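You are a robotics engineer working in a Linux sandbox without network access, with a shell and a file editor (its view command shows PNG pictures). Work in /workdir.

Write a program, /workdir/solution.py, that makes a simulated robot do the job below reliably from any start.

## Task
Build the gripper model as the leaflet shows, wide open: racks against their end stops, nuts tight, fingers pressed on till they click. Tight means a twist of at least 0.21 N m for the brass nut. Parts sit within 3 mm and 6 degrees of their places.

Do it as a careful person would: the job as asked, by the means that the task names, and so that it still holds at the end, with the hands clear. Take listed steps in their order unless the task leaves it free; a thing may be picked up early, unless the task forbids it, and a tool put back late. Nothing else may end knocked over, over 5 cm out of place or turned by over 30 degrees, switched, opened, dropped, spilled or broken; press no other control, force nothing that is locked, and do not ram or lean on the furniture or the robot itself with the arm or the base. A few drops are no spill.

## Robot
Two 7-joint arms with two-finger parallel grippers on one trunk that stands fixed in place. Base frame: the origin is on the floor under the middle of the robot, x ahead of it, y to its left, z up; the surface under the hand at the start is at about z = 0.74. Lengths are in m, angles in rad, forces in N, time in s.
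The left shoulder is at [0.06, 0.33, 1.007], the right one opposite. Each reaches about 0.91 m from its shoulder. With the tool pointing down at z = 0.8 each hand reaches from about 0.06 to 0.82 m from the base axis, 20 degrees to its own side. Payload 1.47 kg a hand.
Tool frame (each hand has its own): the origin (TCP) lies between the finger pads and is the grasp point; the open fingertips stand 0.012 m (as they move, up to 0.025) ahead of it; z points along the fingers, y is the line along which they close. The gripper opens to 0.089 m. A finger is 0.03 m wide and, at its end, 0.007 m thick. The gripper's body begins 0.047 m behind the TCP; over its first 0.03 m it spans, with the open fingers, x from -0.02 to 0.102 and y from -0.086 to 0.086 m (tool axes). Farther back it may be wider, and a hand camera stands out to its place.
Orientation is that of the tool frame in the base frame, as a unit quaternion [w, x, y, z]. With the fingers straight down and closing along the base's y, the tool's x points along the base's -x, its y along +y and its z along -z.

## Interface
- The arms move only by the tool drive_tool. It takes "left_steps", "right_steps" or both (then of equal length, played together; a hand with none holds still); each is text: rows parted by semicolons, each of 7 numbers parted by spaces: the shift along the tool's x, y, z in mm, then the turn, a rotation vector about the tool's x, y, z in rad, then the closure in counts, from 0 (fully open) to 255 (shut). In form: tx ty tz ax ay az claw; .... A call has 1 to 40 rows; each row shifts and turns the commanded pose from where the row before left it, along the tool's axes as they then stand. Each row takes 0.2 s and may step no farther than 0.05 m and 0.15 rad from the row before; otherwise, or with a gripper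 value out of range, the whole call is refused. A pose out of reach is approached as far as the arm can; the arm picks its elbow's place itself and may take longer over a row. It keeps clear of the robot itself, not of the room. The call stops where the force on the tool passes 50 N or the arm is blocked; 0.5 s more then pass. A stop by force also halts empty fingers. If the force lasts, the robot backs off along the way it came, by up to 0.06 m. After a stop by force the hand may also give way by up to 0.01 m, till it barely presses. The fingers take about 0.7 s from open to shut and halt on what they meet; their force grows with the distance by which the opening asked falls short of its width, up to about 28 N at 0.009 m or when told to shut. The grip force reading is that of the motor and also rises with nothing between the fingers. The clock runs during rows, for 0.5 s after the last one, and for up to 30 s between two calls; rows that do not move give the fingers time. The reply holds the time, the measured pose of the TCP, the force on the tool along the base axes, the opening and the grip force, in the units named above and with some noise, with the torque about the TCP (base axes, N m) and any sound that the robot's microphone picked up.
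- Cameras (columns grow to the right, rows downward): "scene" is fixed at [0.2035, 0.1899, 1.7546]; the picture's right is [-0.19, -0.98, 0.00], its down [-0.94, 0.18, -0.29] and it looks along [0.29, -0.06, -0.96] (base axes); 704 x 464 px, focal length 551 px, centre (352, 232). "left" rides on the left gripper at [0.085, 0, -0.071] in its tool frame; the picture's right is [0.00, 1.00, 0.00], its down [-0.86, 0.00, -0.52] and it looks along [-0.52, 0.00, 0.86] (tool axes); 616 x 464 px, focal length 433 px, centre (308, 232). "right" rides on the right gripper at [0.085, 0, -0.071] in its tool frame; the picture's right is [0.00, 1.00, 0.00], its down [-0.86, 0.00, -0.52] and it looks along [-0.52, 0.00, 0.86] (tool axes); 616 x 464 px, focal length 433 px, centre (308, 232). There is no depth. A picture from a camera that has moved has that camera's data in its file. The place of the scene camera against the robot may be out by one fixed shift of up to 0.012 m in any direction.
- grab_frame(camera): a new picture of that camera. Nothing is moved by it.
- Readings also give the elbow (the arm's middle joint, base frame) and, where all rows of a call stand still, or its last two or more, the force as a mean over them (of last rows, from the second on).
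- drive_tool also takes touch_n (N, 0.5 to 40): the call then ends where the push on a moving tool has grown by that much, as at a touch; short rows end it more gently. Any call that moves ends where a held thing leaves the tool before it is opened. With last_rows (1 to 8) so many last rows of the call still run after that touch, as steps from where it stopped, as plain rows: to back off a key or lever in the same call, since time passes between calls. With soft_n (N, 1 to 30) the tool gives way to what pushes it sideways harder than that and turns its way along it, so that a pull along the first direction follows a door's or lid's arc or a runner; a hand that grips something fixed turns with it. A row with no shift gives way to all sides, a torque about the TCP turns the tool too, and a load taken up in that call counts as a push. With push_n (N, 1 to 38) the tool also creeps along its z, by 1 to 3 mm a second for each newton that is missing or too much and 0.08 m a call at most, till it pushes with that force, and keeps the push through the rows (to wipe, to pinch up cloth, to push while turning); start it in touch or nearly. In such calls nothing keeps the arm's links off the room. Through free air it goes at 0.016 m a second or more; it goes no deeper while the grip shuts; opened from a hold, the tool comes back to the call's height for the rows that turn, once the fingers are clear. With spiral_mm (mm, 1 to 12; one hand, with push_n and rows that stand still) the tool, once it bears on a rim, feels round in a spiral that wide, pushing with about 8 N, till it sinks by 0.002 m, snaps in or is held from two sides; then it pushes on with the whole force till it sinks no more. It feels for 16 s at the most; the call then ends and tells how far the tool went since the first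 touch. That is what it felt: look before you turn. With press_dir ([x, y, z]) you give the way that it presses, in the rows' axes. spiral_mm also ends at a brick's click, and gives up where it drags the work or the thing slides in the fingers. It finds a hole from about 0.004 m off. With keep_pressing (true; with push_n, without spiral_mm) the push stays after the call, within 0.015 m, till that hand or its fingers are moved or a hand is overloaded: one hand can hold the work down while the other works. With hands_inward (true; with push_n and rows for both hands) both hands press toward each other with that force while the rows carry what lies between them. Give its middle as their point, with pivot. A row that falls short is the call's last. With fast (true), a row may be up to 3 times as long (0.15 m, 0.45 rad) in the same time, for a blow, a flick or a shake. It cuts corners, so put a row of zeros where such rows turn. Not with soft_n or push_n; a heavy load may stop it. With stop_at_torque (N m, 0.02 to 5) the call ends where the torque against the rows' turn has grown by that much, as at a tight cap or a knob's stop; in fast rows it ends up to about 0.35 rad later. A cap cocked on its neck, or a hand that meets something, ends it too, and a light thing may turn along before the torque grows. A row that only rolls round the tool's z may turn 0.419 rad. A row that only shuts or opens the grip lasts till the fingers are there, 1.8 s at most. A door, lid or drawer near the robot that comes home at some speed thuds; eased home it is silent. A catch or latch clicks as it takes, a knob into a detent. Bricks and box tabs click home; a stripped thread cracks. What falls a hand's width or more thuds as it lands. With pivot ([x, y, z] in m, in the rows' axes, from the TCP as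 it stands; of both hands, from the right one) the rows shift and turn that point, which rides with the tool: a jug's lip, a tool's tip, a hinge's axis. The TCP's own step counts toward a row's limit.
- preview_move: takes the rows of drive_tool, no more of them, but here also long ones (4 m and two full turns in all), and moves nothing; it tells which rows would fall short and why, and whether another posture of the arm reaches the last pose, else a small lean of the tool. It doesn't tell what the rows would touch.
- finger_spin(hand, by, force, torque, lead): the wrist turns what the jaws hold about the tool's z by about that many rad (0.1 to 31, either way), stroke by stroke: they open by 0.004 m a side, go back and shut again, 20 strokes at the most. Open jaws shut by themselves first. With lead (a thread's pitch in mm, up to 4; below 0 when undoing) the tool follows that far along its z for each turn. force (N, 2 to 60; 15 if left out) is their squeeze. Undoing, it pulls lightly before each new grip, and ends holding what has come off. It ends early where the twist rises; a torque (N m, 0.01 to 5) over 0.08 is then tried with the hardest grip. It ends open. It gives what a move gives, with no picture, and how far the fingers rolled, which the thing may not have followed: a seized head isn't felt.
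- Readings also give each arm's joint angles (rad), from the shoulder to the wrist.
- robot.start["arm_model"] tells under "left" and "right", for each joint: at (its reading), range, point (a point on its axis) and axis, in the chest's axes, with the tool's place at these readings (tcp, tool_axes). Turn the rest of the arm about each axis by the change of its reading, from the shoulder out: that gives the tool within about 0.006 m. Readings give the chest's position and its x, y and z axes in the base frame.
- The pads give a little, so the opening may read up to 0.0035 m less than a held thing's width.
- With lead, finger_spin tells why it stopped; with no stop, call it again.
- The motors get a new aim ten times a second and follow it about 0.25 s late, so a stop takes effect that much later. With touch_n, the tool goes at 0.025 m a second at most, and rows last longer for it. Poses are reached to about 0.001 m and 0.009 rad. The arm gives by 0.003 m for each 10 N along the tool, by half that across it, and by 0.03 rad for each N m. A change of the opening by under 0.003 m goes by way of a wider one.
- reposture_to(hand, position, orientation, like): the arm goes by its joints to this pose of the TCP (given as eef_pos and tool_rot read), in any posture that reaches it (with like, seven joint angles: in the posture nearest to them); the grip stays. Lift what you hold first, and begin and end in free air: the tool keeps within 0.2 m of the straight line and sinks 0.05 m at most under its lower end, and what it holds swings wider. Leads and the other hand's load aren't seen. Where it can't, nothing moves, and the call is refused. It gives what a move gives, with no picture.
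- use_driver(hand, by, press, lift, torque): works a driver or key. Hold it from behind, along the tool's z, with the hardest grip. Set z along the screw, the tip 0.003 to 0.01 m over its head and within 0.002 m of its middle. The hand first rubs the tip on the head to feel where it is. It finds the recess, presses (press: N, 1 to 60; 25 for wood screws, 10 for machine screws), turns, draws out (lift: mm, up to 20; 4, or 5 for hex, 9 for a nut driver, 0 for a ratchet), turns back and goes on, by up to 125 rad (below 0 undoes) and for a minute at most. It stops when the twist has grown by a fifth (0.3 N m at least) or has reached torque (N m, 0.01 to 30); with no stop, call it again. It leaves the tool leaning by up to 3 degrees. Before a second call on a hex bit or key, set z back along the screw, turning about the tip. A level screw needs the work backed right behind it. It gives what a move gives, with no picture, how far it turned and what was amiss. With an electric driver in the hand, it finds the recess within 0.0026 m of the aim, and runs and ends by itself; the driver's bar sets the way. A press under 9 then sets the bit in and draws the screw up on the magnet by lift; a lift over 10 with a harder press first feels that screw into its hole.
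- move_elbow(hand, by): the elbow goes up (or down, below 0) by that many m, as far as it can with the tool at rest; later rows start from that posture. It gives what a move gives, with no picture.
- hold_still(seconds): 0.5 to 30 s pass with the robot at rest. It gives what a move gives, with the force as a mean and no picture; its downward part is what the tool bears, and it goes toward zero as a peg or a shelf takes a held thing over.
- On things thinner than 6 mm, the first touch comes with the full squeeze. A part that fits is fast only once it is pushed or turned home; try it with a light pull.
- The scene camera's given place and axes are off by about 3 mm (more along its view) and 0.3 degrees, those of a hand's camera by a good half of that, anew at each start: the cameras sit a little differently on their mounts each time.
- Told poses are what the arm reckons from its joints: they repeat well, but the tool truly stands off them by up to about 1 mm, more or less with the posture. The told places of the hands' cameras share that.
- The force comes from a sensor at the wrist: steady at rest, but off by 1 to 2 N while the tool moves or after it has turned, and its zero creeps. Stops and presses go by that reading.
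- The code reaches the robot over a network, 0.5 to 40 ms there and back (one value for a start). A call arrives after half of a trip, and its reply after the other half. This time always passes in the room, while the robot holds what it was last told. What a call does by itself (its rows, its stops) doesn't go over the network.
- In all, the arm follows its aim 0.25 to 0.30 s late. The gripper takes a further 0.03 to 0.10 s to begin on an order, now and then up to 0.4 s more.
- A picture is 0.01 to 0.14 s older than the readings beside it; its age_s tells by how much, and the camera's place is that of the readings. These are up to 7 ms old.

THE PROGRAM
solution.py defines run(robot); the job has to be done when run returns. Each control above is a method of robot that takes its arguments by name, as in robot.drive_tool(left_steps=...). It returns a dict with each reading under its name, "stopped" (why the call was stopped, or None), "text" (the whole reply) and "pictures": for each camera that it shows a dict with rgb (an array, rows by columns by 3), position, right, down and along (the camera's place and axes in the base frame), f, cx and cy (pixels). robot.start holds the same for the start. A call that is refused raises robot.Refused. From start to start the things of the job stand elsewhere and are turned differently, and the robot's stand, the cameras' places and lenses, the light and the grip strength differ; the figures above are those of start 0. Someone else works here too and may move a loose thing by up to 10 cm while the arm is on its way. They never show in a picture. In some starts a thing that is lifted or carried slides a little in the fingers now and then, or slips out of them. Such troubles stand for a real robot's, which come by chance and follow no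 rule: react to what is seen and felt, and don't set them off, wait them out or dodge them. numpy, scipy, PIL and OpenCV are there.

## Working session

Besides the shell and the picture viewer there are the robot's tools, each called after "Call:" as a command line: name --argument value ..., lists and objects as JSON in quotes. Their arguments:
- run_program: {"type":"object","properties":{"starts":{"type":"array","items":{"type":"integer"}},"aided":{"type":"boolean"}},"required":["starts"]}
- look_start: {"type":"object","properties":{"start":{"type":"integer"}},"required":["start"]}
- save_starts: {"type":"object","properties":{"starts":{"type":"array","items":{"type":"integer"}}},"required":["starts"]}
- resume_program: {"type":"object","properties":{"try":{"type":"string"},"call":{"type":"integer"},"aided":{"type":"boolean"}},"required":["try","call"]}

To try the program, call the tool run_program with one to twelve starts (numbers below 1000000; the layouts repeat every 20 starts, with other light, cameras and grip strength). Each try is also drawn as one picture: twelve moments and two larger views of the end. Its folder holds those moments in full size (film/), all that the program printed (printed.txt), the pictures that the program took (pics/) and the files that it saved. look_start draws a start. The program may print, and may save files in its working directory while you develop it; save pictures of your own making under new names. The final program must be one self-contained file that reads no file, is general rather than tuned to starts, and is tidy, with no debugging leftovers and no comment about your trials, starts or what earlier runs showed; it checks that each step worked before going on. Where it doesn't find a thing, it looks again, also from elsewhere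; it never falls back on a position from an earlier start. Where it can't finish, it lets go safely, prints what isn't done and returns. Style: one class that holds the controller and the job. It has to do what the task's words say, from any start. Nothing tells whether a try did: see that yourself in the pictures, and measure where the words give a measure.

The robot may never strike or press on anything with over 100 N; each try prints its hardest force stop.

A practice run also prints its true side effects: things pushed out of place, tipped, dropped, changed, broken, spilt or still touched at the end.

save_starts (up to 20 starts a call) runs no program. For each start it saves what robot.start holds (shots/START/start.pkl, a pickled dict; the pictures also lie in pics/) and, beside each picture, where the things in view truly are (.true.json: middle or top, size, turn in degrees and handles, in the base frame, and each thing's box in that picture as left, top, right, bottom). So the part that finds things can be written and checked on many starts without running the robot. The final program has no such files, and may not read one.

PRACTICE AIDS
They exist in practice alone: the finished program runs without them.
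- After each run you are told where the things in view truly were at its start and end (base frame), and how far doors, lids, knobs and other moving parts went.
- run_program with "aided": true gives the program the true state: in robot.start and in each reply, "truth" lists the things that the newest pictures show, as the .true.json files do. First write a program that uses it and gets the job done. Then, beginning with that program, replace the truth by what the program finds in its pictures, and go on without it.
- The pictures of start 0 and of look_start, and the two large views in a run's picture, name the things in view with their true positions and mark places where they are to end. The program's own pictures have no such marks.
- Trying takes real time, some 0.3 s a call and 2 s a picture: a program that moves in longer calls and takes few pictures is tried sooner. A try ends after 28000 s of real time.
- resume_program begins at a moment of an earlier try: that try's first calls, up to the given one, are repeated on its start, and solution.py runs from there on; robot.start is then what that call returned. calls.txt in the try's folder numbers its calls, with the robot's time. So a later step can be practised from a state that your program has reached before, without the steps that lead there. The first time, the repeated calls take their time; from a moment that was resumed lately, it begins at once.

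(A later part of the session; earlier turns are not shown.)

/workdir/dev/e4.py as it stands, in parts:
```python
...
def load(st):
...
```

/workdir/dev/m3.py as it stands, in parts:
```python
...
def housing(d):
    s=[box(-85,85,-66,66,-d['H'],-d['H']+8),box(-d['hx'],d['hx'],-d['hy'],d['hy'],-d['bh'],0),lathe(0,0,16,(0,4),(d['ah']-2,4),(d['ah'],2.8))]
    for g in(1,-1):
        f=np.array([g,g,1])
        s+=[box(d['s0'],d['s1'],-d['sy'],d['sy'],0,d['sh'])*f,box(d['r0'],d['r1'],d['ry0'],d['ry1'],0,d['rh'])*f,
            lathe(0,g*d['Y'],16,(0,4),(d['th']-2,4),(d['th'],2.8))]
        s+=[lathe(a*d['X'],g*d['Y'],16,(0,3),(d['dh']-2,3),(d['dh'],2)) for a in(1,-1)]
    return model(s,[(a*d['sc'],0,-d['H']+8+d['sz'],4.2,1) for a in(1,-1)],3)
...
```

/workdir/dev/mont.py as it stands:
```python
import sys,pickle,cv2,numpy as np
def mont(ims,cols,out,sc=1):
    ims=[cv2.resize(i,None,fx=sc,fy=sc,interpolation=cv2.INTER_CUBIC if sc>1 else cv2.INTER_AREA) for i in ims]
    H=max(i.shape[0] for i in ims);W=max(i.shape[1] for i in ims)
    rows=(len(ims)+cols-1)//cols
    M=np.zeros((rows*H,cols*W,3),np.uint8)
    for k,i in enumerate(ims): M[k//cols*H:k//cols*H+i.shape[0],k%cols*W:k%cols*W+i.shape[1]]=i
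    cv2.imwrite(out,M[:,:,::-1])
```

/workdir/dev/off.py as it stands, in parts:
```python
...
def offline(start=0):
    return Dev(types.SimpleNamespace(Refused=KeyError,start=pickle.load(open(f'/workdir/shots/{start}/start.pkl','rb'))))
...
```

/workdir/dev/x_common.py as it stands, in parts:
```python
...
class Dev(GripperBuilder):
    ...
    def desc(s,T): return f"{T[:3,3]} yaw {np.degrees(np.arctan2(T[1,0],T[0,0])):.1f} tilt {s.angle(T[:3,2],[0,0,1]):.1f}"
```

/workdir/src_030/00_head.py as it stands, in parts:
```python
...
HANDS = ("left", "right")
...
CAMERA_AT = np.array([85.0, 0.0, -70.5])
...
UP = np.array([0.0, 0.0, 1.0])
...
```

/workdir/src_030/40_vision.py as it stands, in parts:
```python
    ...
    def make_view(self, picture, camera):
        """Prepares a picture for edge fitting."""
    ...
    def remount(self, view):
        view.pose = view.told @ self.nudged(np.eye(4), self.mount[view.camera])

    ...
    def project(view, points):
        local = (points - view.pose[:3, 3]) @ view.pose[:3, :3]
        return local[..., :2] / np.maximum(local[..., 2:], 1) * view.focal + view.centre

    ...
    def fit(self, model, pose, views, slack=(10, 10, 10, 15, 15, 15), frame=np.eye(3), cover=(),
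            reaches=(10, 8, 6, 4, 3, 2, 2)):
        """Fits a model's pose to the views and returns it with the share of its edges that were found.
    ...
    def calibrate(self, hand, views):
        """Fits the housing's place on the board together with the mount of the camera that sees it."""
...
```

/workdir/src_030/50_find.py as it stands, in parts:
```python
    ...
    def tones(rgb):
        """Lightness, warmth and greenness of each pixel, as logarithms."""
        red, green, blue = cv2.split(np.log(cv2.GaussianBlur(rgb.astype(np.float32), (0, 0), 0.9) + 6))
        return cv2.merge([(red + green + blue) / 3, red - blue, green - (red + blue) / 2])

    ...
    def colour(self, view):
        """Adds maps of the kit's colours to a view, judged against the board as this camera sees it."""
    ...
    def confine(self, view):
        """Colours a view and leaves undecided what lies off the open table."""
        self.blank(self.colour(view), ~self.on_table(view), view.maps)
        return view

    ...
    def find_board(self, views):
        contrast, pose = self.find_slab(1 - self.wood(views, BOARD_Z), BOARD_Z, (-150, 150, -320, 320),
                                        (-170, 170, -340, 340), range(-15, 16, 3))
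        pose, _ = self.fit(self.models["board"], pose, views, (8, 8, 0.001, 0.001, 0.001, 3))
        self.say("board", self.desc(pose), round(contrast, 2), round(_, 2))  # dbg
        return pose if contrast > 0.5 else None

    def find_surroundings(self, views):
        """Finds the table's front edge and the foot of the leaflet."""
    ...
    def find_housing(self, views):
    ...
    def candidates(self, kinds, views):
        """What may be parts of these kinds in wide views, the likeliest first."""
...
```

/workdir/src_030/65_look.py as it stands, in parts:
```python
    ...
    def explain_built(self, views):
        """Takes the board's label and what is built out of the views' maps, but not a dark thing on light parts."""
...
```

View /tmp/m.png

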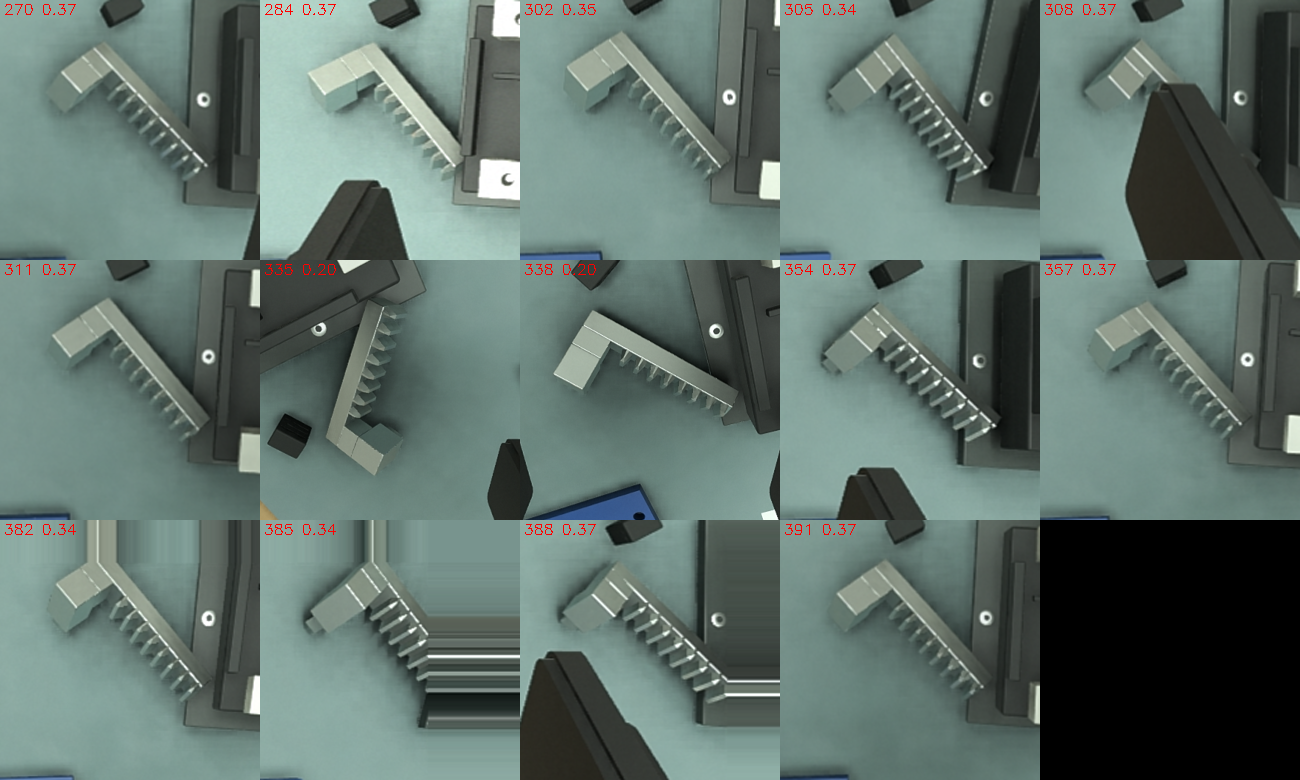

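```bash
cd /workdir && sed -n '/def describe_part/,/def fingertip/p' src/20_models.py && cat src/60_plan.py
```

```text
    def describe_part(self, kind):
        """Adds a part's symmetries, the ways that it can lie and the ways to hold it to its model."""
        model = self.models[kind]
        folds, reversible = SYMMETRY[kind]
        flips = (np.eye(4), self.raised(self.turned(x=180), model.high[2]))[:1 + reversible]
        model.symmetries = [flip @ self.turned(z=360 * k / folds) for flip in flips for k in range(folds)]
        model.rests = []
        for plane in self.faces(model.corners):
            axes = self.swing(-plane[:3], UP)
            corners = (model.corners - model.weight_at) @ axes.T
            base = corners[corners[:, 2] < corners[:, 2].min() + 0.3, :2]
            if ConvexHull(base).equations[:, 2].max() < -1:
                model.rests.append(axes)
        step = 8 if model.size > 60 else 15
        model.attitudes = self.distinct(model, [[self.rot(z=yaw) @ axes for yaw in range(0, 360, step)]
                                                for axes in model.rests], 0.7 * step)
        grips = [self.pinch_grips(model, *pinch) for pinch in PINCHES[kind]]
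        model.grips = [grip for some in grips for grip in some]
        slants = [self.rot(y=TOPPLES[kind]) @ self.rot(z=yaw) for yaw in range(0, 360, 15) if kind in TOPPLES]
        model.stages = self.stages(model, slants)

    @staticmethod
    def distinct(model, groups, least):
        """Those attitudes of a part, in their groups, that differ by at least an angle from all before them."""
        symmetries = np.array(model.symmetries)[:, :3, :3]
        kept, copies = [[] for _ in groups], np.zeros((0, 9))
        for group, attitudes in zip(kept, groups):
            for axes in attitudes:
                if (copies @ axes.ravel() < 1 + 2 * np.cos(np.radians(least))).all():
                    group.append(axes)
                    copies = np.vstack([copies, (axes @ symmetries).reshape(-1, 9)])
        return [group for group in kept if group]

    def assembly(self):
        """The housing with the parts built onto it, as one model in the housing's frame."""
        members = [(self.models["housing"], np.eye(4))] + [(self.models[step.kind], step.seat) for step in self.built]
        solids = [self.apply(at, solid) for model, at in members for solid in model.solids]
        corners = np.vstack([self.apply(at, model.corners) for model, at in members])

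        def turned(vectors):
            return np.vstack([vectors(model) @ at[:3, :3].T for model, at in members])

        return Record(solids=solids, corners=corners, low=corners.min(0), high=corners.max(0),
                      planes=[planes for model, at in members for planes in self.placed(model.planes, at)],
                      points=np.vstack([self.apply(at, model.points) for model, at in members]),
                      tangents=turned(lambda model: model.tangents),
                      sides=(turned(lambda model: model.sides[0]), turned(lambda model: model.sides[1])),
                      lengths=np.hstack([model.lengths for model, _ in members]),
                      rounded=np.hstack([model.rounded for model, _ in members]))

    def pinch_grips(self, model, centre, turn, width, half_length, half_height):
        """The grips on a pair of opposite faces, each with the tool's pose in the part's frame."""
        frame = self.pose(centre, self.rot(*turn))
        face = np.array(list(product(np.linspace(-1, 1, 15) * half_length, [0], np.linspace(-1, 1, 9) * half_height)))
        face = self.apply(frame, face)
        tip, grips = self.fingertip(width), []
        for lean, flip in product(range(0, 360, 15), (0, 180)):
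            leaned = frame @ self.turned(y=lean) @ self.turned(z=flip)
            for shift, depth in product(SHIFTS[half_length > 25], (-5.2, -3.5, -1, 0, 1, 2.5, 5, 8)):
                pose = leaned @ self.pose((shift, 0, depth - tip))
                local = (face - pose[:3, 3]) @ pose[:3, :3]
                covered = (np.abs(local[:, 0]) < 14) & (local[:, 2] < tip - 0.5) & (local[:, 2] > tip - 35)
                x, y, z = ((model.points - pose[:3, 3]) @ pose[:3, :3]).T
                in_the_way = (np.abs(x) < 15) & (np.abs(np.abs(y) - width / 2 - 7) < 6) & (z < tip + 0.9)
                if covered.sum() < 4 or in_the_way.any():
                    continue
                spread = np.linalg.norm(face[covered].std(0))
                overlap = tip - local[covered, 2].min()
                lever = np.linalg.norm(face[covered].mean(0) - model.weight_at)
                if spread > 1.1 and overlap > 2.5:
                    cost = 12 / spread + 8 / overlap + lever / 15 + abs(shift) / min(12, 3 + half_length)
                    firm = overlap > 3.5 and abs(shift) < min(half_length + 6, 40)
                    grips.append(Record(pose=pose, width=width, centred=shift == 0, firm=firm,
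                                        cost=cost if firm else cost + 4))
        return grips

    @staticmethod
    def fingertip(opening):
    # ------------------------------------------------------------------ planning

    def things(self, but=None):
        """The models and poses of all that is known to stand on the table."""
        things = [("board", self.board), ("leaflet", self.leaflet), ("housing", self.housing)]
        things += [(part.kind, part.pose) for part in self.loose if part is not but]
        things += [(step.kind, self.housing @ step.seat) for step in self.built]
        return [(self.models[kind], pose) for kind, pose in things if pose is not None] \
            + [(model, np.eye(4)) for model in self.clutter]

    def clearance(self, body, pose, things, enough=6.0):
        """The gap between a body and the table with its things, as far as it is under what is enough."""
        least = min(enough, self.apply(pose, body.corners)[:, 2].min() - TABLE_Z)
        for model, at in things:
            relative = np.linalg.inv(at) @ pose
            for first, second, between in ((body, model, relative), (model, body, np.linalg.inv(relative))):
                corners = self.apply(between, first.corners)
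                if least < 0 or (corners.min(0) > second.high + least).any() \
                        or (corners.max(0) < second.low - least).any():
                    break
                points = self.apply(between, first.points)
                points = points[((points > second.low - least) & (points < second.high + least)).all(1)]
                if len(points):
                    least = min(least, *(self.distance(points, planes).min() for planes in second.planes))
        return least

    def grip_clearance(self, grip, pose, play, things):
        """The gap round a hand at a part's pose, both holding it and opened by the play."""
        tool = pose @ grip.pose
        gap = self.clearance(self.hand_model(grip.width + play), tool, things)
        return min(gap, self.clearance(self.hand_model(grip.width), tool, things)) if gap > 0 else gap

    def floor_at(self, point):
        """The height of the housing, the board or the table under a point."""
        if (np.abs(self.apply(np.linalg.inv(self.housing), point)[:2]) < (70, 54)).all():
            return self.housing[2, 3]
        return BOARD_Z if (np.abs(self.apply(np.linalg.inv(self.board), point)[:2]) < (150, 320)).all() else TABLE_Z

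    def lying(self, model, axes, spot, floor):
        """The pose of a part that rests on a floor with its middle over a spot."""
        middle = axes @ model.middle
        return self.pose((*(spot[:2] - middle[:2]), floor - (model.corners @ axes[2]).min()), axes)

    def usable(self, model, axes):
        """Which of a part's grips keep the hand over the level of the part's lowest point."""
        poses = np.array([grip.pose for grip in model.grips])
        widths = np.array([grip.width for grip in model.grips])
        ups = axes[2] @ poses[:, :3]
        lowest = np.zeros(len(poses))
        for width in set(widths):
            corners = np.vstack([self.hand_model(width + play).corners for play in (0, 12)])
            lowest[widths == width] = (ups[widths == width, :3] @ corners.T).min(1)
        return (lowest + ups[:, 3] > (model.corners @ axes[2]).min() + 1) & (ups[:, 2] < -0.4)

    def stages(self, model, slants):
        """The attitudes to set a part down in, each with the regrips still needed and its usable grips."""
        attitudes = model.rests + slants
        usable = [self.usable(model, axes) for axes in attitudes]
        turns = [0 if self.lean(model, axes) < 5 else 9 for axes in model.rests] + [1] * len(slants)
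        for _, first, second in product(range(3), range(len(turns)), range(len(turns))):
            if (usable[first] & usable[second]).any():
                turns[first] = min(turns[first], turns[second] + 1)
        return sorted(zip(turns, attitudes, usable), key=lambda stage: stage[0])

    def lean(self, model, axes):
        """How far a part is from upright."""
        return min(self.angle(axes[:3, :3] @ symmetry[:3, 2], UP) for symmetry in model.symmetries)

    def in_reach(self, hand, tool):
        """Whether a tool pose and the way to it suit the arm's length."""
        before = tool @ self.pose((0, 0, -45))
        return self.stretch(hand, tool) < EASY_STRETCH + 22 \
            and not any(self.cramped(hand, pose) for pose in (tool, before, self.raised(before, 70)))

    def picks(self, hand, part, grips):
        """Yields those grips with which the hand gets round the part, the best first."""
        things = self.things(but=part)
        itself = [(self.models[part.kind], part.pose)]
        grips = [grip for grip in grips if self.in_reach(hand, part.pose @ grip.pose)]
        grips.sort(key=lambda grip: grip.cost + self.strain(hand, part.pose @ grip.pose))
        for play, margin in ((16, 2.5), (9, 0.9)):
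            found = 0
            for grip in grips:
                tool = part.pose @ grip.pose
                wide = self.hand_model(grip.width + play)
                if self.grip_clearance(grip, part.pose, play, things) > 0.9 \
                        and self.clearance(wide, tool, itself) > 0.9 \
                        and all(self.clearance(wide, tool @ self.pose((0, 0, -back)), things + itself) > margin
                                for back in (3, 20, 45)):
                    yield Record(hand=hand, part=part, grip=grip, play=play, tool=tool)
                    found += 1
                    if found == 12:
                        break

    def with_route(self, pick, pose):
        """Completes a plan with the part's goal, if the arm can get from the pick to there."""
        place = pose @ pick.grip.pose
        before = pick.tool @ self.pose((0, 0, -45))
        stations = [self.lifted(pick.hand, before, 70), before, pick.tool, self.lifted(pick.hand, pick.tool, 120),
                    self.lifted(pick.hand, place, 70), place]
        return Record(**vars(pick), goal=pose) if self.reaches(pick.hand, stations) else None

    def plan_direct(self, hand, part, firm, step):
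        """A pick, with a firm grip or else a weak one, from which the part can go straight to its seat."""
        model, things = self.models[part.kind], self.things(but=part)
        grips = [grip for grip in model.grips if grip.firm == firm and (grip.centred or part.kind != "nut")
                 and self.lean(model, -grip.pose[:3, :3].T) < 1 and (part.pose @ grip.pose)[2, 2] < -0.55]
        previews = 0
        for pick in self.picks(hand, part, grips):
            seats = [self.housing @ step.seat @ symmetry for symmetry in model.symmetries]
            seats = [seat for seat in seats if (seat @ pick.grip.pose)[2, 2] < -0.9]
            for seat in sorted(seats, key=lambda seat: self.strain(hand, seat @ pick.grip.pose))[:6]:
                if self.grip_clearance(pick.grip, seat, RELEASE, things) > 0.9:
                    previews += 1
                    plan = self.with_route(pick, seat)
                    if plan or previews == 12:
                        return plan
                    break
        return None

    def free_spots(self, hand, part):
        """Places on the board with room round them, near the part and in easy reach of the hand."""
        spots = self.apply(self.board, [(x, y, 0) for x in range(-90, 91, 15) for y in range(-260, 261, 20)])
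        points = np.vstack([self.apply(pose, model.points[::3]) for model, pose in self.things(but=part)])
        points = points[points[:, 2] > BOARD_Z + 2]
        room = np.array([np.linalg.norm(points[:, :2] - spot[:2], axis=1).min() for spot in spots])
        cost = (np.linalg.norm(spots - part.pose[:3, 3], axis=1) / 12 - np.minimum(room, 90)
                + np.linalg.norm(spots[:, :2] - (430, 230 * SIDE[hand]), axis=1) / 8)
        chosen = []
        for spot in spots[np.argsort(cost)]:
            if all(np.linalg.norm(spot - other) > 55 for other in chosen):
                chosen.append(spot)
        return chosen[:5]

    def set_downs(self, hand, part, grip, axes, spots):
        """Yields poses on free spots in which the hand can leave a part, the easiest first."""
        model, things = self.models[part.kind], self.things(but=part)
        others, opened = things[1:], self.hand_model(grip.width + 14)
        for spot in spots:
            poses = [self.lying(model, self.rot(z=yaw) @ axes, spot, BOARD_Z) for yaw in range(0, 360, 20)]
            poses = [pose for pose in poses if self.in_reach(hand, pose @ grip.pose)]
            for pose in sorted(poses, key=lambda pose: self.strain(hand, pose @ grip.pose))[:9]:
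                if self.clearance(model, self.raised(pose, 4), others, 14) >= 14 \
                        and self.clearance(opened, self.raised(pose @ grip.pose, 6), others) >= 6:
                    yield pose
                    break

    def plan_regrip(self, hand, part, firm):
        """A pick and a free spot that bring the part nearer to standing upright in the open.

        Either only firm grips on the shortest way there count, or else all grips and ways.
        """
        model, spots = self.models[part.kind], self.free_spots(hand, part)
        here = self.usable(model, part.pose[:3, :3])
        stages = [(turns, axes, here & usable) for turns, axes, usable in model.stages if (here & usable).any()]
        previews = 0
        for turns, axes, usable in stages:
            grips = [grip for grip in compress(model.grips, usable)
                     if not firm or (grip.firm and turns == stages[0][0])]
            for pick in islice(self.picks(hand, part, grips), 8):
                for pose in islice(self.set_downs(hand, part, pick.grip, axes, spots), 2):
                    previews += 1
                    plan = self.with_route(pick, pose)
                    if plan or previews == 30:
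                        return plan
        return None

    def lifted(self, hand, pose, height):
        """A tool pose raised, and shifted toward the shoulder or away from it as far as the arm's length asks."""
        outward = self.unit((self.apply(pose, -WRIST * UP) - SHOULDER[hand]) * (1, 1, 0))
        longest = max(self.stretch(hand, pose), EASY_STRETCH) + 0.1
        poses = [self.pose(height * UP + shift * outward) @ pose for shift in sorted(range(-145, 150, 5), key=abs)]
        suited = (one for one in poses if self.stretch(hand, one) <= longest and not self.cramped(hand, one))
        return next(suited, min(poses, key=lambda one: self.stretch(hand, one)))

    def crossing(self, hand, stations, pace):
        """The poses of a path from its first station on."""
        return self.path(hand, stations, pace)[len(self.path(hand, stations[:1], pace)) - 1:]

    def route(self, hand, goal):
        """Stations that take the hand, and what it holds, over everything and round the shoulders to a pose."""
        things = self.things()
        bodies = [(self.hand_model(self.width(hand)), np.eye(4))]
        if self.held and self.held.hand == hand:
            bodies.append((self.models[self.held.part.kind], np.linalg.inv(self.held.pose)))
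        top = max([840.0] + [self.apply(pose, model.corners)[:, 2].max() + 12 for model, pose in things
                             if model is not self.models["leaflet"]])
        for extra in (0, 30, 70, 120, 180):
            stations = []
            for pose in (self.tool[hand], goal):
                lowest = min(self.apply(pose @ at, body.corners)[:, 2].min() for body, at in bodies)
                stations.append(self.lifted(hand, pose, max(0, top + extra - lowest)))
            stations[1:1] = [self.lifted(hand, pose, 0) for pose in self.crossing(hand, stations, 70)
                             if self.cramped(hand, pose)]
            if all(self.clearance(body, pose @ at, things, 10) >= 10
                   for pose in self.crossing(hand, stations, 70) for body, at in bodies):
                break
        return stations + [goal]

    def go(self, hand, goal):
        """Tells whether a hand got to a pose over everything; if not, it has gone back the way it came."""
        stations = self.route(hand, goal)
        poses = self.crossing(hand, stations, 40)
        if self.follow(hand, stations):
            return True
        self.follow(hand, poses[np.argmin([max(self.offset(pose, self.tool[hand])) for pose in poses])::-1])
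        return False

    def travel(self, hand, goal):
        """Takes a hand to a pose; an arm that runs into its limits starts anew from its usual posture."""
        if not self.go(hand, goal):
            self.go(hand, self.rest_pose(hand))
            self.reposture(hand)
            if not self.go(hand, goal):
                raise RuntimeError(f"the {hand} arm cannot get where it is needed")

    def reposture(self, hand):
        """Takes a raised arm by its joints to its usual posture at rest, if there is a way."""
        rest = self.rest_pose(hand)
        x, y, z, w = Rotation.from_matrix(rest[:3, :3]).as_quat().tolist()
        with suppress(self.robot.Refused):
            if self.tool[hand][2, 3] > 950:
                self.take(self.robot.reposture_to(hand=hand, position=(rest[:3, 3] / 1000).tolist(),
                                                  orientation=[w, x, y, z], like=REST_JOINTS))

    def rest_pose(self, hand):
        return self.pose((300, 470 * SIDE[hand], 1060), self.pointing(150 * SIDE[hand]))

    def park(self, hand):
        """Puts a hand out of the way, and rights a wrist that has come to bend backward."""
        if self.offset(self.tool[hand], self.rest_pose(hand))[0] > 20:
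            self.travel(hand, self.rest_pose(hand))
            if self.reading[hand + "_joint angles"][5] < 0:
                self.reposture(hand)
```

```bash
cd /workdir && cat src/70_handle.py src/80_job.py src/90_run.py
```

```text
    # ------------------------------------------------------------------ handling

    def pick(self, plan):
        """Grips a part, after a last look at it from just above."""
        hand, part, grip = plan.hand, plan.part, plan.grip
        self.rate(part.kind, grip, 1)
        self.set_opening(hand, grip.width + plan.play)
        self.travel(hand, plan.tool @ self.pose((0, 0, -45)))
        if not self.still_there(part, self.look(hand)):
            raise RuntimeError(f"the {part.kind} has moved")
        tool = part.pose @ grip.pose @ self.pose((0, -self.jaw_offset(hand), 0))
        self.reach_down(hand, tool, part.kind)
        self.set_opening(hand, 0)
        self.say("gripped", round(self.width(hand), 1), "of", grip.width, "off", (np.linalg.inv(tool) @ self.tool[hand])[:3, 3], self.force(hand))  # dbg
        if not -2.5 < self.width(hand) - grip.width < 1.6:
            self.let_go(hand, grip.width + plan.play)
            raise RuntimeError(f"the fingers did not close well on the {part.kind}")
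        self.rate(part.kind, grip, -1)
        missed = np.linalg.inv(tool) @ self.tool[hand]
        taken = grip.pose @ self.pose((missed[0, 3], -self.jaw_offset(hand), missed[2, 3]))
        self.loose = [other for other in self.loose if other is not part]
        self.held = Record(hand=hand, part=part, width=grip.width, planned=grip.pose, taken=taken, pose=taken)

    def rate(self, kind, grip, cost):
        """Adds to the cost of the grips like this one; it stays on them where the grip fails."""
        for other in self.models[kind].grips:
            if other.width == grip.width and self.angle(other.pose[:3, 2], grip.pose[:3, 2]) < 20:
                other.cost += cost

    def reach_down(self, hand, tool, kind):
        """Brings the open fingers round a part, feeling a second time where they seem to meet something."""
        for force in (5, 7):
            if not self.feel(hand, tool, force, pace=5) or self.offset(self.tool[hand], tool)[0] < 2.5:
                return
            self.say("met", (np.linalg.inv(tool) @ self.tool[hand])[:3, 3], self.force(hand), self.reading[hand + "_torque"], self.sounds())  # dbg
            self.move(hand, self.tool[hand] @ self.pose((0, 0, -4)), pace=4)
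        raise RuntimeError(f"the fingers met something on their way to the {kind}")

    def is_fast(self, hand):
        """Pulls lightly on what a hand holds, twice, and tells whether it stays where it is."""
        start = self.tool[hand]
        return all(self.feel(hand, self.raised(start, 8), 5, pace=1) and self.above(hand, start) < 3.5
                   for _ in range(2))

    def lift(self, height):
        """Raises the held part, or lets it go if it is fast to something heavier."""
        held = self.held
        start = self.tool[held.hand]
        if self.is_fast(held.hand):
            self.let_go(held.hand, held.width + RELEASE)
            raise RuntimeError(f"the {held.part.kind} is stuck")
        self.move(held.hand, self.raised(start, height), pace=10)

    def jaw_offset(self, hand):
        """Where along the tool's y the camera has seen the middle of the jaws."""
        return np.median(self.jaw_offsets[hand] or [0])

    def holds(self):
        return self.width(self.held.hand) > self.held.width - 3

    def let_go(self, hand, opening):
        """Opens the fingers and draws them back."""
        self.set_opening(hand, opening)
        self.held = None
        self.move(hand, self.tool[hand] @ self.pose((0, 0, -35)), pace=8)

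    def look_past(self):
        """Takes a view with the hand that holds a part, and finds how the part sits in the fingers now."""
        held = self.held
        if not self.holds():
            raise RuntimeError(f"the {held.part.kind} slipped out")
        view, model = self.look(held.hand), self.models[held.part.kind]
        tool = view.tool
        guess = tool @ np.linalg.inv(held.taken)
        pose, score = self.fit(model, guess, [view], (1.5, 1, 0.7, 0.05, 0.1, 0.3), tool, reaches=(6, 4, 3, 2, 2))
        slid, better = self.fit(model, guess, [view], (5, 1, 5, 0.05, 8, 0.3), tool, reaches=(16, 12, 8, 6, 4, 3, 2, 2))
        self.say("hold", (pose - guess)[:3, 3] @ tool[:3, :3], round(score, 2), "free", (slid - guess)[:3, 3] @ tool[:3, :3], np.degrees(self.rotvec(slid @ np.linalg.inv(guess))) @ tool[:3, :3], round(better, 2))  # dbg
        held.pose = held.taken
        if better > max(score + 0.1, 0.3) and self.moved(model, slid, guess) > 2.5:
            held.pose = held.taken = np.linalg.inv(slid) @ tool
        elif score > 0.35 and self.moved(model, pose, guess) > 2.2:
            held.pose = held.taken = np.linalg.inv(pose) @ tool
        elif score > 0.35 and held.part.kind != "pad":
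            shift = (pose - guess)[:3, 3] @ tool[:3, :3]
            held.pose = np.linalg.inv(self.pose(tool[:3, :3] @ (shift * (-0.35, 0, -0.35))) @ pose) @ tool
            self.jaw_offsets[held.hand].append((np.linalg.inv(held.pose) @ held.planned)[1, 3])
        view.fingers += self.placed(model.planes, tool @ np.linalg.inv(held.pose))
        return view

    def moved(self, model, pose, other):
        """How far a part's corners lie apart in two poses, at the most."""
        return np.linalg.norm(self.apply(pose, model.corners) - self.apply(other, model.corners), axis=1).max()

    def set_down(self, pose):
        """Leaves the held part standing at a pose on the board."""
        held = self.held
        hand = held.hand
        self.travel(hand, self.raised(pose @ held.pose, 22))
        self.look_past()
        self.move(hand, self.raised(pose @ held.pose, 7), pace=10)
        self.feel(hand, self.raised(pose @ held.pose, -4), 2.5, pace=1.2)
        self.say("set down", (self.tool[hand] - pose @ held.pose)[:3, 3], self.force(hand))  # dbg
        held.part.pose = pose
        self.loose.insert(0, held.part)
        self.let_go(hand, held.width + 14)

    def hover(self, step, heights, aim):
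        """Brings the held part just over its seat by sight and returns the tool's pose at the seat."""
        held, views = self.held, []
        hand, rise, shift = held.hand, step.entry - step.seat[2, 3], self.pose((*aim, 0))

        def over(height):
            return self.housing @ self.raised(step.seat @ step.symmetry, rise + height) @ held.pose @ shift

        for height in heights:
            if height > 20:
                self.travel(hand, over(height))
            else:
                self.move(hand, over(height), pace=15)
            views.append(self.look_past())
            if not self.track_housing(views):
                raise RuntimeError("the housing is not where it was")
            self.follow_carrier(step, views)
        self.move(hand, over(3), pace=3)
        self.say("hover", (self.tool[hand] - over(3))[:3, 3])  # dbg
        return over(-rise)

    def above(self, hand, goal):
        return self.tool[hand][2, 3] - goal[2, 3]

    def sink(self, hand, goal, force):
        """Lowers the tool toward a pose, and a little beyond, until it meets a force; tells what height is left."""
        start = self.raised(goal, self.above(hand, goal) - 1)
        self.drive(hand, self.path(hand, [start, self.raised(goal, -2 - 0.35 * force)], 2.5), touch_n=force)
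        self.say("sink", force, (self.tool[hand] - goal)[:3, 3], self.force(hand), self.reading[hand + "_torque"], self.sounds())  # dbg
        for _ in range(3):
            if self.force(hand)[2] > 2.5:
                self.drive(hand, [np.eye(4), self.pose((0, 0, -0.3 * self.force(hand)[2]))])
                self.say("eased", (self.tool[hand] - goal)[:3, 3], self.force(hand))  # dbg
        return self.above(hand, goal)

    def here(self, hand, goal):
        """A goal moved sideways to where the tool is."""
        return self.raised(self.tool[hand], -self.above(hand, goal))

    def insert(self, step):
        """Brings the gripped part onto its seat, looking again and then feeling for the way where it catches.

        A part that is already fast there is only pressed on.
        """
        hand, rise, force = self.held.hand, step.entry - step.seat[2, 3], PUSH.get(step.kind, 8)
        goal = self.housing @ step.seat @ step.symmetry @ self.held.pose
        if np.linalg.norm((goal - self.tool[hand])[:2, 3]) < 4 and self.is_fast(hand):
            self.sink(hand, self.here(hand, goal), force)
            return self.here(hand, goal)
        self.lift(20)
        for attempt, aim in enumerate(AIMS if step.kind in PUSH else AIMS[:4]):
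            goal = self.hover(step, (9,) if attempt else (36, 9), aim)
            left = self.sink(hand, goal, force)
            if left > SEATED and step.kind not in PUSH and (attempt or left < rise - 3):
                self.stay(hand, 3, push_n=9, spiral_mm=min(1.5 + attempt, 3.5))
                self.say("spiral", (self.tool[hand] - goal)[:3, 3], self.reading.get("stopped"))  # dbg
                left = self.sink(hand, self.here(hand, goal), force)
            if not self.holds():
                raise RuntimeError(f"the {step.kind} slipped out")
            if left < rise + 3 and self.bites(hand) if step.kind == "nut" else left < SEATED:
                return self.here(hand, goal)
            self.move(hand, self.raised(self.here(hand, goal), max(rise, left) + 4), pace=4)
        raise RuntimeError(f"the {step.kind} does not go onto its seat")

    def bites(self, hand):
        """Turns a nut a little on its stud and tells by a light pull whether it has caught the thread."""
        start = self.tool[hand]
        self.drive(hand, self.path(hand, [start @ self.turned(z=50)]), push_n=3)
        if self.is_fast(hand):
            return True
        self.move(hand, self.raised(start, self.above(hand, start)))
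        return False

    def grip_low(self, goal):
        """Moves the fingers down a nut on its stud, so that they keep it while it spins; returns the new goal."""
        held = self.held
        drop = self.apply(held.pose, self.fingertip(held.width) * UP)[2] - 2.5
        if drop < 1:
            return goal
        self.set_opening(held.hand, held.width + RELEASE)
        self.feel(held.hand, self.raised(self.tool[held.hand], -drop), 3, pace=1)
        self.set_opening(held.hand, 0)
        held.pose = held.taken = self.raised(held.pose, -drop)
        self.say("lower grip", round(drop, 1), self.width(held.hand), self.force(held.hand))  # dbg
        return self.raised(goal, -drop)

    def screw_on(self, hand, goal):
        """Spins a nut down its stud and tightens it; one that does not run down is undone again."""
        held, self.held = self.held, None
        rolled = 0
        for _ in range(4):
            stop = str(self.take(self.robot.finger_spin(hand=hand, by=31, lead=PITCH, torque=TIGHT)))
            rolled += self.reading["fingers rolled"]
            self.say("spin", (self.tool[hand] - goal)[:3, 3], self.force(hand), self.sounds())  # dbg
            if "torque asked for" in stop or "nothing" in stop or self.above(hand, goal) < -3:
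                break
        if "torque asked for" in stop and (rolled > 26 or self.above(hand, goal) < 3.5):
            return
        for _ in range(0 if "nothing" in stop else 4):
            self.take(self.robot.finger_spin(hand=hand, by=-31, lead=-PITCH, force=40))
            self.say("undo", (self.tool[hand] - goal)[:3, 3], self.width(hand), self.sounds())  # dbg
            if self.width(hand) < held.width + 1.6:
                self.held = held
                break
        else:
            self.let_go(hand, held.width + RELEASE)
        raise RuntimeError("the nut did not run down its stud")

    def click_on(self, hand, goal):
        """Presses a finger down until it is heard to click, or else is felt to hold."""
        for force in (24, 32, 38):
            if not self.clicked:
                self.sink(hand, goal, force)
        if not self.clicked and not self.is_fast(hand):
            raise RuntimeError("the finger did not click")

    def push_to_stop(self, hand, step):
        """Slides the rack under the held part outward against its end stop."""
        outward = -(self.housing @ step.seat)[:3, 0]
        start = self.tool[hand]
        self.feel(hand, self.pose((max(self.slide(step), 0) + 4) * outward + 0.6 * UP) @ start, 3, pace=0.7)
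        self.say("pushed", round((self.tool[hand] - start)[:3, 3] @ outward, 1), round(self.force(hand) @ outward, 1), self.sounds())  # dbg

    @staticmethod
    def slide(step):
        """How far a sliding part sits inward of its place."""
        return (np.linalg.inv(step.place) @ step.seat)[0, 3] * (step.kind in SLIDING)

    def push_again(self, step):
        """Takes hold of a built part once more to push its rack against the end stop."""
        hand, width = step.held.hand, step.held.width
        tool = self.housing @ step.seat @ step.symmetry @ step.held.pose
        self.park(OTHER[hand])
        self.set_opening(hand, width + RELEASE + 3)
        self.travel(hand, self.raised(tool, 35))
        self.reach_down(hand, self.raised(tool, 1), step.kind)
        self.set_opening(hand, 0)
        self.push_to_stop(hand, step)
        self.let_go(hand, width + RELEASE)
    # dbg
    def sounds(self):  # dbg
        return [line[:300] for line in self.reading["text"].split("\n") if not line.startswith(("left", "right", "chest", "time_s")) and "as was asked" not in line]  # dbg

    # ----------------------------------------------------------------------- job

    def steps(self):
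        """The leaflet's steps: a part, its place on the housing, and the height at which it first meets something."""
        steps = []
        for kind, count, at, yaw, entry in (
                ("ring", 1, (0, 0, 0), 0, 22.5), ("pinion", 1, (0, 0, 8), -0.7, 22.5),
                ("bar", 2, (0, STUD_Y, 0), 0, 32.2), ("rack", 2, (-53.6, 0.2, 0), 0, 16),
                ("cover", 1, (0, 0, 16), 90, 32.2), ("nut", 2, (0, STUD_Y, 24), 0, 32.2),
                ("finger", 2, (-42.6, 0.2, 26), 0, 35.6), ("pad", 2, (-27.6, 0.2, 60), 0, 76)):
            carriers = [step for step in steps if step.kind == {"finger": "rack", "pad": "finger"}.get(kind)]
            for k in range(count):
                place = self.turned(z=180 * k) @ self.pose(at, self.rot(z=yaw))
                steps.append(Record(kind=kind, place=place, entry=entry, carrier=carriers and carriers[k], failures=0,
                                    seat=place @ self.pose((STOP_GAP * (kind == "rack"), 0, 0))))
        return steps

    def find(self, kind):
        """A loose part of a kind, seen from close by."""
        for least in (0.45, 0.42, 0.38, 0.34, 0.34):
            for part in [part for part in self.loose if part.kind == kind][:1]:
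                if self.inspect(self.hands_for(part)[0], part, least - 0.03):
                    return part
                self.decoys.append(part)
            self.search_again(least)
        raise LookupError(f"no {kind} was found")

    def take_for(self, step):
        """Grips a part so that it can go to its seat, after setting it down otherwise where that is needed."""
        for count in range(5):
            part = self.find(step.kind)
            hands = self.hands_for(part)[::-1 if step.failures % 3 == 2 else 1]
            known = part.kind != "pad" or self.find_slot(hands[0], part)
            ways = (False, True) if count == 0 and step.failures in (3, 6) else (True, False)
            options = list(product((True, False), ways if known else (False,), hands))
            for firm, direct, hand in sorted(options, key=lambda option: count > 1 and not option[1]):
                self.park(OTHER[hand])
                plan = self.plan_direct(hand, part, firm, step) if direct else self.plan_regrip(hand, part, firm)
                if plan:
                    break
            else:
                break
            self.say("direct" if direct else "regrip", hand, self.apply(plan.grip.pose, [0, 0, self.fingertip(plan.grip.width)]), plan.grip.width, plan.play, "lean", round(self.angle(plan.tool[:3, 2], -UP)), "to", self.desc(plan.goal))  # dbg
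            self.pick(plan)
            if direct:
                return np.linalg.inv(self.housing @ step.seat) @ plan.goal
            self.lift(20)
            self.set_down(plan.goal)
        raise RuntimeError(f"there is no good grip on the {step.kind}")

    def sits_well(self, step):
        """Looks whether a built part is on its seat, a second time from elsewhere if it does not seem so."""
        hand = step.held.hand
        for again in (False, True):
            near = self.offset(self.tool[hand], self.housing)[0] < 150 and not again
            views = [self.look(hand)] if near else self.close_views(hand, (self.housing @ step.seat)[:3, 3], [])
            seen = views and self.track_housing(views)
            self.follow_carrier(step, views)
            seat, score = self.measure(step, views, (0, 4, 8) if step.kind == "rack" else (0,))
            astray = (np.linalg.inv(step.seat) @ seat)[:2, 3] * (step.kind != "rack", 1)
            if seen and step.kind == "pad":
                score = (score + self.filled("pad", self.housing @ seat, self.colour(views[0]))) / 2
            if seen and score > 0.35 and np.linalg.norm(astray) < 2.4:
                step.seat = step.seat if step.kind == "pad" else seat
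                return True
        return False

    def check(self, step):
        """Sees that a part sits on its seat with its rack at the end stop, and pushes that there again if not."""
        for most in (1.2, 1.5, 2.4):
            if not self.sits_well(step) and step.kind not in ("nut", "finger"):
                self.built, self.unchecked = [other for other in self.built if other is not step], []
                self.to_do.insert(0, step)
                raise RuntimeError(f"the {step.kind} is not on its seat")
            self.say("slide", step.kind, round(self.slide(step), 1))  # dbg
            if self.slide(step) < most:
                del self.unchecked[0]
                return
            self.push_again(step)
        raise RuntimeError("a rack does not stay at its end stop")

    def fit_part(self, step):
        """Does one step of the leaflet."""
        step.symmetry = self.take_for(step)
        step.held = self.held
        hand = self.held.hand
        self.clicked = False
        goal = self.insert(step)
        if step.kind == "nut":
            self.screw_on(hand, self.grip_low(goal))
        if step.kind == "finger":
            self.click_on(hand, goal)
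        if step.kind in SLIDING:
            self.push_to_stop(hand, step)
        self.built.append(self.to_do.pop(0))
        self.unchecked = [step] + ([] if self.to_do else [self.built[-2]])
        self.let_go(hand, step.held.width + RELEASE)

    def withdraw(self):
        """Takes the hands up and out of whatever they have met."""
        if self.held and not self.holds():
            self.held = None
        for hand in HANDS:
            tool = self.tool[hand]
            if tool[2, 3] < 920 and self.held and self.held.hand == hand:
                self.lift(45)
            elif tool[2, 3] < 900:
                self.follow(hand, [tool @ self.pose((0, 0, -45))], pace=8)

    def put_away(self):
        """Sets the held part down on a free spot of the board."""
        held, model = self.held, self.models[self.held.part.kind]
        self.park(OTHER[held.hand])
        hanging = (self.tool[held.hand] @ np.linalg.inv(held.pose))[:3, :3]
        for rest in sorted(model.rests, key=lambda rest: (rest @ held.pose[:3, 2])[2])[:2] + [hanging]:
            for pose in self.set_downs(held.hand, held.part, held, rest, self.free_spots(held.hand, held.part)):
                if self.reaches(held.hand, [self.lifted(held.hand, pose @ held.pose, 70), pose @ held.pose]):
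                    return self.set_down(pose)
        raise RuntimeError(f"there is no room to set the {held.part.kind} down")

    def build(self):
        """Fits and checks part after part; after a mishap it frees the hands and finds everything anew."""
        self.set_up()
        mishap = False
        while self.unchecked or self.to_do:
            step = (self.unchecked + self.to_do)[0]
            try:
                if mishap:
                    self.withdraw()
                    self.search_again()
                if self.held:
                    self.put_away()
                if self.unchecked:
                    self.check(step)
                    print(f"The {step.kind} is in its place.")
                else:
                    self.fit_part(step)
                mishap = False
            except self.troubles as trouble:
                mishap = True
                step.failures += 1
                if step.failures == 8:
                    raise
                print(f"Trying again: {trouble}.")

    def clear_hands(self):
        """Leaves the hands empty and out of the way, and tells whether that worked."""
        for _ in range(3):
            with suppress(*self.troubles):
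                self.withdraw()
                if self.held:
                    self.put_away()
                for hand in HANDS:
                    self.park(hand)
                return True
        return False

    def run(self):
        """Does the job, or as much of it as can be done."""
        try:
            self.build()
            print("The gripper model is built.")
        except (LookupError, *self.troubles) as trouble:
            undone = ", ".join(step.kind for step in self.unchecked + self.to_do)
            print(f"Stopped: {trouble}. Not done: {undone}.")
        if not self.clear_hands():
            print("The hands could not be cleared.")


def run(robot):
    GripperBuilder(robot).run()
```

```bash
cd /workdir && cat > dev/rep.py <<'E'
# views from the saved pictures of an unaided run
from off import *
import json
def pics(run):
    out={}
    for f in sorted(glob.glob(f'/workdir/runs/{run}/pics/*.json')):
        n,cam=f.split('/')[-1][:-5].split('_')[:2]
        if cam=='scene' or 'true' in f or n=='000': continue
        out[int(n)]=(cam,f)
    return out
CAM=np.eye(4); CAM[:3,:3]=np.array([[0,1,0],[-0.856,0,-0.517],[-0.517,0,0.856]]).T; CAM[:3,3]=CAMERA_AT
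def pview(b,item,width=88.8):
    cam,f=item; d=json.load(open(f)); d['rgb']=cv2.imread(f[:-4]+'png')[:,:,::-1].copy()
    T=np.eye(4); T[:3,:3]=Rotation.from_matrix(np.array([d['right'],d['down'],d['along']]).T).as_matrix(); T[:3,3]=np.array(d['position'])*1000
    b.tool[cam]=T@np.linalg.inv(CAM); b.reading[cam+'_width']=width/1000
    return b.make_view(d,cam)
def setup(run):
    b=offline(); P=pics(run); N=sorted(P)
    vs=[pview(b,P[n]) for n in N[:10]]
    b.board=b.find_board(vs[:2]); vs=[b.colour(v) for v in vs]; b.find_surroundings(vs)
    b.housing=b.find_housing([b.confine(v) for v in vs])
    cal=[pview(b,P[n]) for n in N[10:20]]
    cal=[v for v in cal if np.linalg.norm(b.project(v,b.housing[:3,3]+10*UP)-v.centre)<20]
    for h in HANDS[::-1]: b.calibrate(h,[v for v in cal if v.camera==h])
    for v in vs: b.remount(v)
    b.board,_=b.fit(b.models['board'],b.board,vs,(4,4,.01,.001,.001,1))
    return b,P,vs
E
cat dev/x_common.py; cat > dev/r1.py <<'E'
from rep import *
import time
b,P,vs=setup('030_start106')
b.built=b.to_do[:5]; b.to_do=b.to_do[5:]
for Ns in ([267,270,273,276,281,284,287,290],):
    N=[n for n in sorted(P) if 258<n<345]; print([(n,P[n][0][0]) for n in N])
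N=[n for n in sorted(P) if 263<n<292]
vs=[b.confine(pview(b,P[n])) for n in N]
b.explain_built(vs)
for p in b.candidates(['rack'],vs): print(p.kind,round(p.score,2),b.desc(p.pose))
cl=[b.colour(pview(b,P[n])) for n in (335,338)]
b.explain_built(cl)
ims=[]
for v in [pview(b,P[270]),pview(b,P[284])]+cl:
    b.colour(v)
    ims+= [v.rgb, np.dstack([v.maps['pale'],v.maps['any'],v.maps['dark']]).__mul__(255).astype(np.uint8), np.clip(128+(b.tones(v.rgb)-b.board_tone[v.camera])*(100,400,1200),0,255).astype(np.uint8)]
mont(ims,3,'/tmp/m.png',0.72)
E
cd dev && python3 r1.py
```

```text
import pickle
np.set_printoptions(precision=2,suppress=True,linewidth=170)
NAMES={'gripper housing':'housing','thrust ring':'ring','pinion':'pinion','guide bar':'bar','gear rack':'rack','cover plate':'cover','brass nut':'nut','gripper finger':'finger','finger pad':'pad'}
class Dev(GripperBuilder):
    def __init__(s,robot):
        s.shots=[]; s.truths={}; super().__init__(robot); s.note(robot.start)
    def note(s,o):
        for t in o.get('truth') or []: s.truths[(t['name'],tuple(t['centre']))]=t
        s.last_truth=o.get('truth') or []
    def look(s,hand,tag=None):
        import sys
        o=s.robot.grab_frame(camera=hand); s.note(o)
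        s.shots.append(dict(tag=tag or [n for n in [f.name for f in __import__('traceback').extract_stack()][-2::-1] if n not in('look_at','look_from','close_views','look_past','<genexpr>','<listcomp>')][0]+' '+getattr(s,'what',''),cam=hand,pic=o['pictures'][hand],tool=s.tool.get(hand),width=s.width(hand) if hand in HANDS else 0,mount=s.mount[hand].copy(),truth=o.get('truth'),time=s.reading['time_s'],
            housing=s.housing,board=s.board,built=[dict(kind=t.kind,seat=t.seat) for t in s.built],loose=[(p.kind,p.pose) for p in s.loose],held=s.held and (s.held.part.kind,s.held.pose),leaflet=s.leaflet,edge=s.front_edge,tone=dict(s.board_tone)))
        return s.make_view(o['pictures'][hand],hand)
    def true_pose(s,t):
        k=NAMES[t['name']]; c=np.array(t['centre'])*1000
        R=s.rot(z=t['yaw']+(90 if k=='cover' else 0))
        return s.pose(c-R@s.models[k].middle,R)
    def save(s): pickle.dump(s.shots,open('shots.pkl','wb'))
    def say(s,*a): print(f"[{s.reading['time_s']:.0f}]",*a)
    def desc(s,T): return f"{T[:3,3]} yaw {np.degrees(np.arctan2(T[1,0],T[0,0])):.1f} tilt {s.angle(T[:3,2],[0,0,1]):.1f}"
[0] board [398.55  51.78 752.  ] yaw -0.1 tilt 0.0 0.94 0.44
[0] edge -196 leaflet [598.  54. 740.] yaw -4.0 tilt 0.0 0.89
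[0] housing [423.15  29.72 798.  ] yaw 86.2 tilt 0.0 0.8 0.44
[0] calibrated right [423.02  28.39 797.82] yaw 86.1 tilt 0.1 [ 0.81  0.19 -2.61  0.01  0.04  0.17] [0.74, 0.66, 0.69, 0.58, 0.58]
[0] calibrated left [422.82  28.54 797.7 ] yaw 85.9 tilt 0.2 [ 2.44  1.08 -2.36 -0.04 -0.11  0.16] [0.69, 0.64, 0.63, 0.57, 0.52]
[(260, 'l'), (263, 'l'), (266, 'l'), (270, 'l'), (275, 'r'), (278, 'r'), (281, 'r'), (284, 'r'), (289, 'l'), (292, 'l'), (295, 'l'), (298, 'l'), (302, 'l'), (305, 'l'), (308, 'l'), (311, 'l'), (315, 'r'), (318, 'r'), (321, 'r'), (324, 'r'), (329, 'l'), (332, 'l'), (335, 'l'), (338, 'l'), (341, 'l')]
rack 0.24 [634.9  423.6  771.74] yaw 96.2 tilt 144.7
rack 0.24 [634.51 423.48 771.63] yaw 94.2 tilt 144.7
rack 0.24 [634.52 423.48 771.63] yaw 94.2 tilt 144.7
rack 0.21 [634.88 423.75 771.6 ] yaw 93.1 tilt 144.7
```

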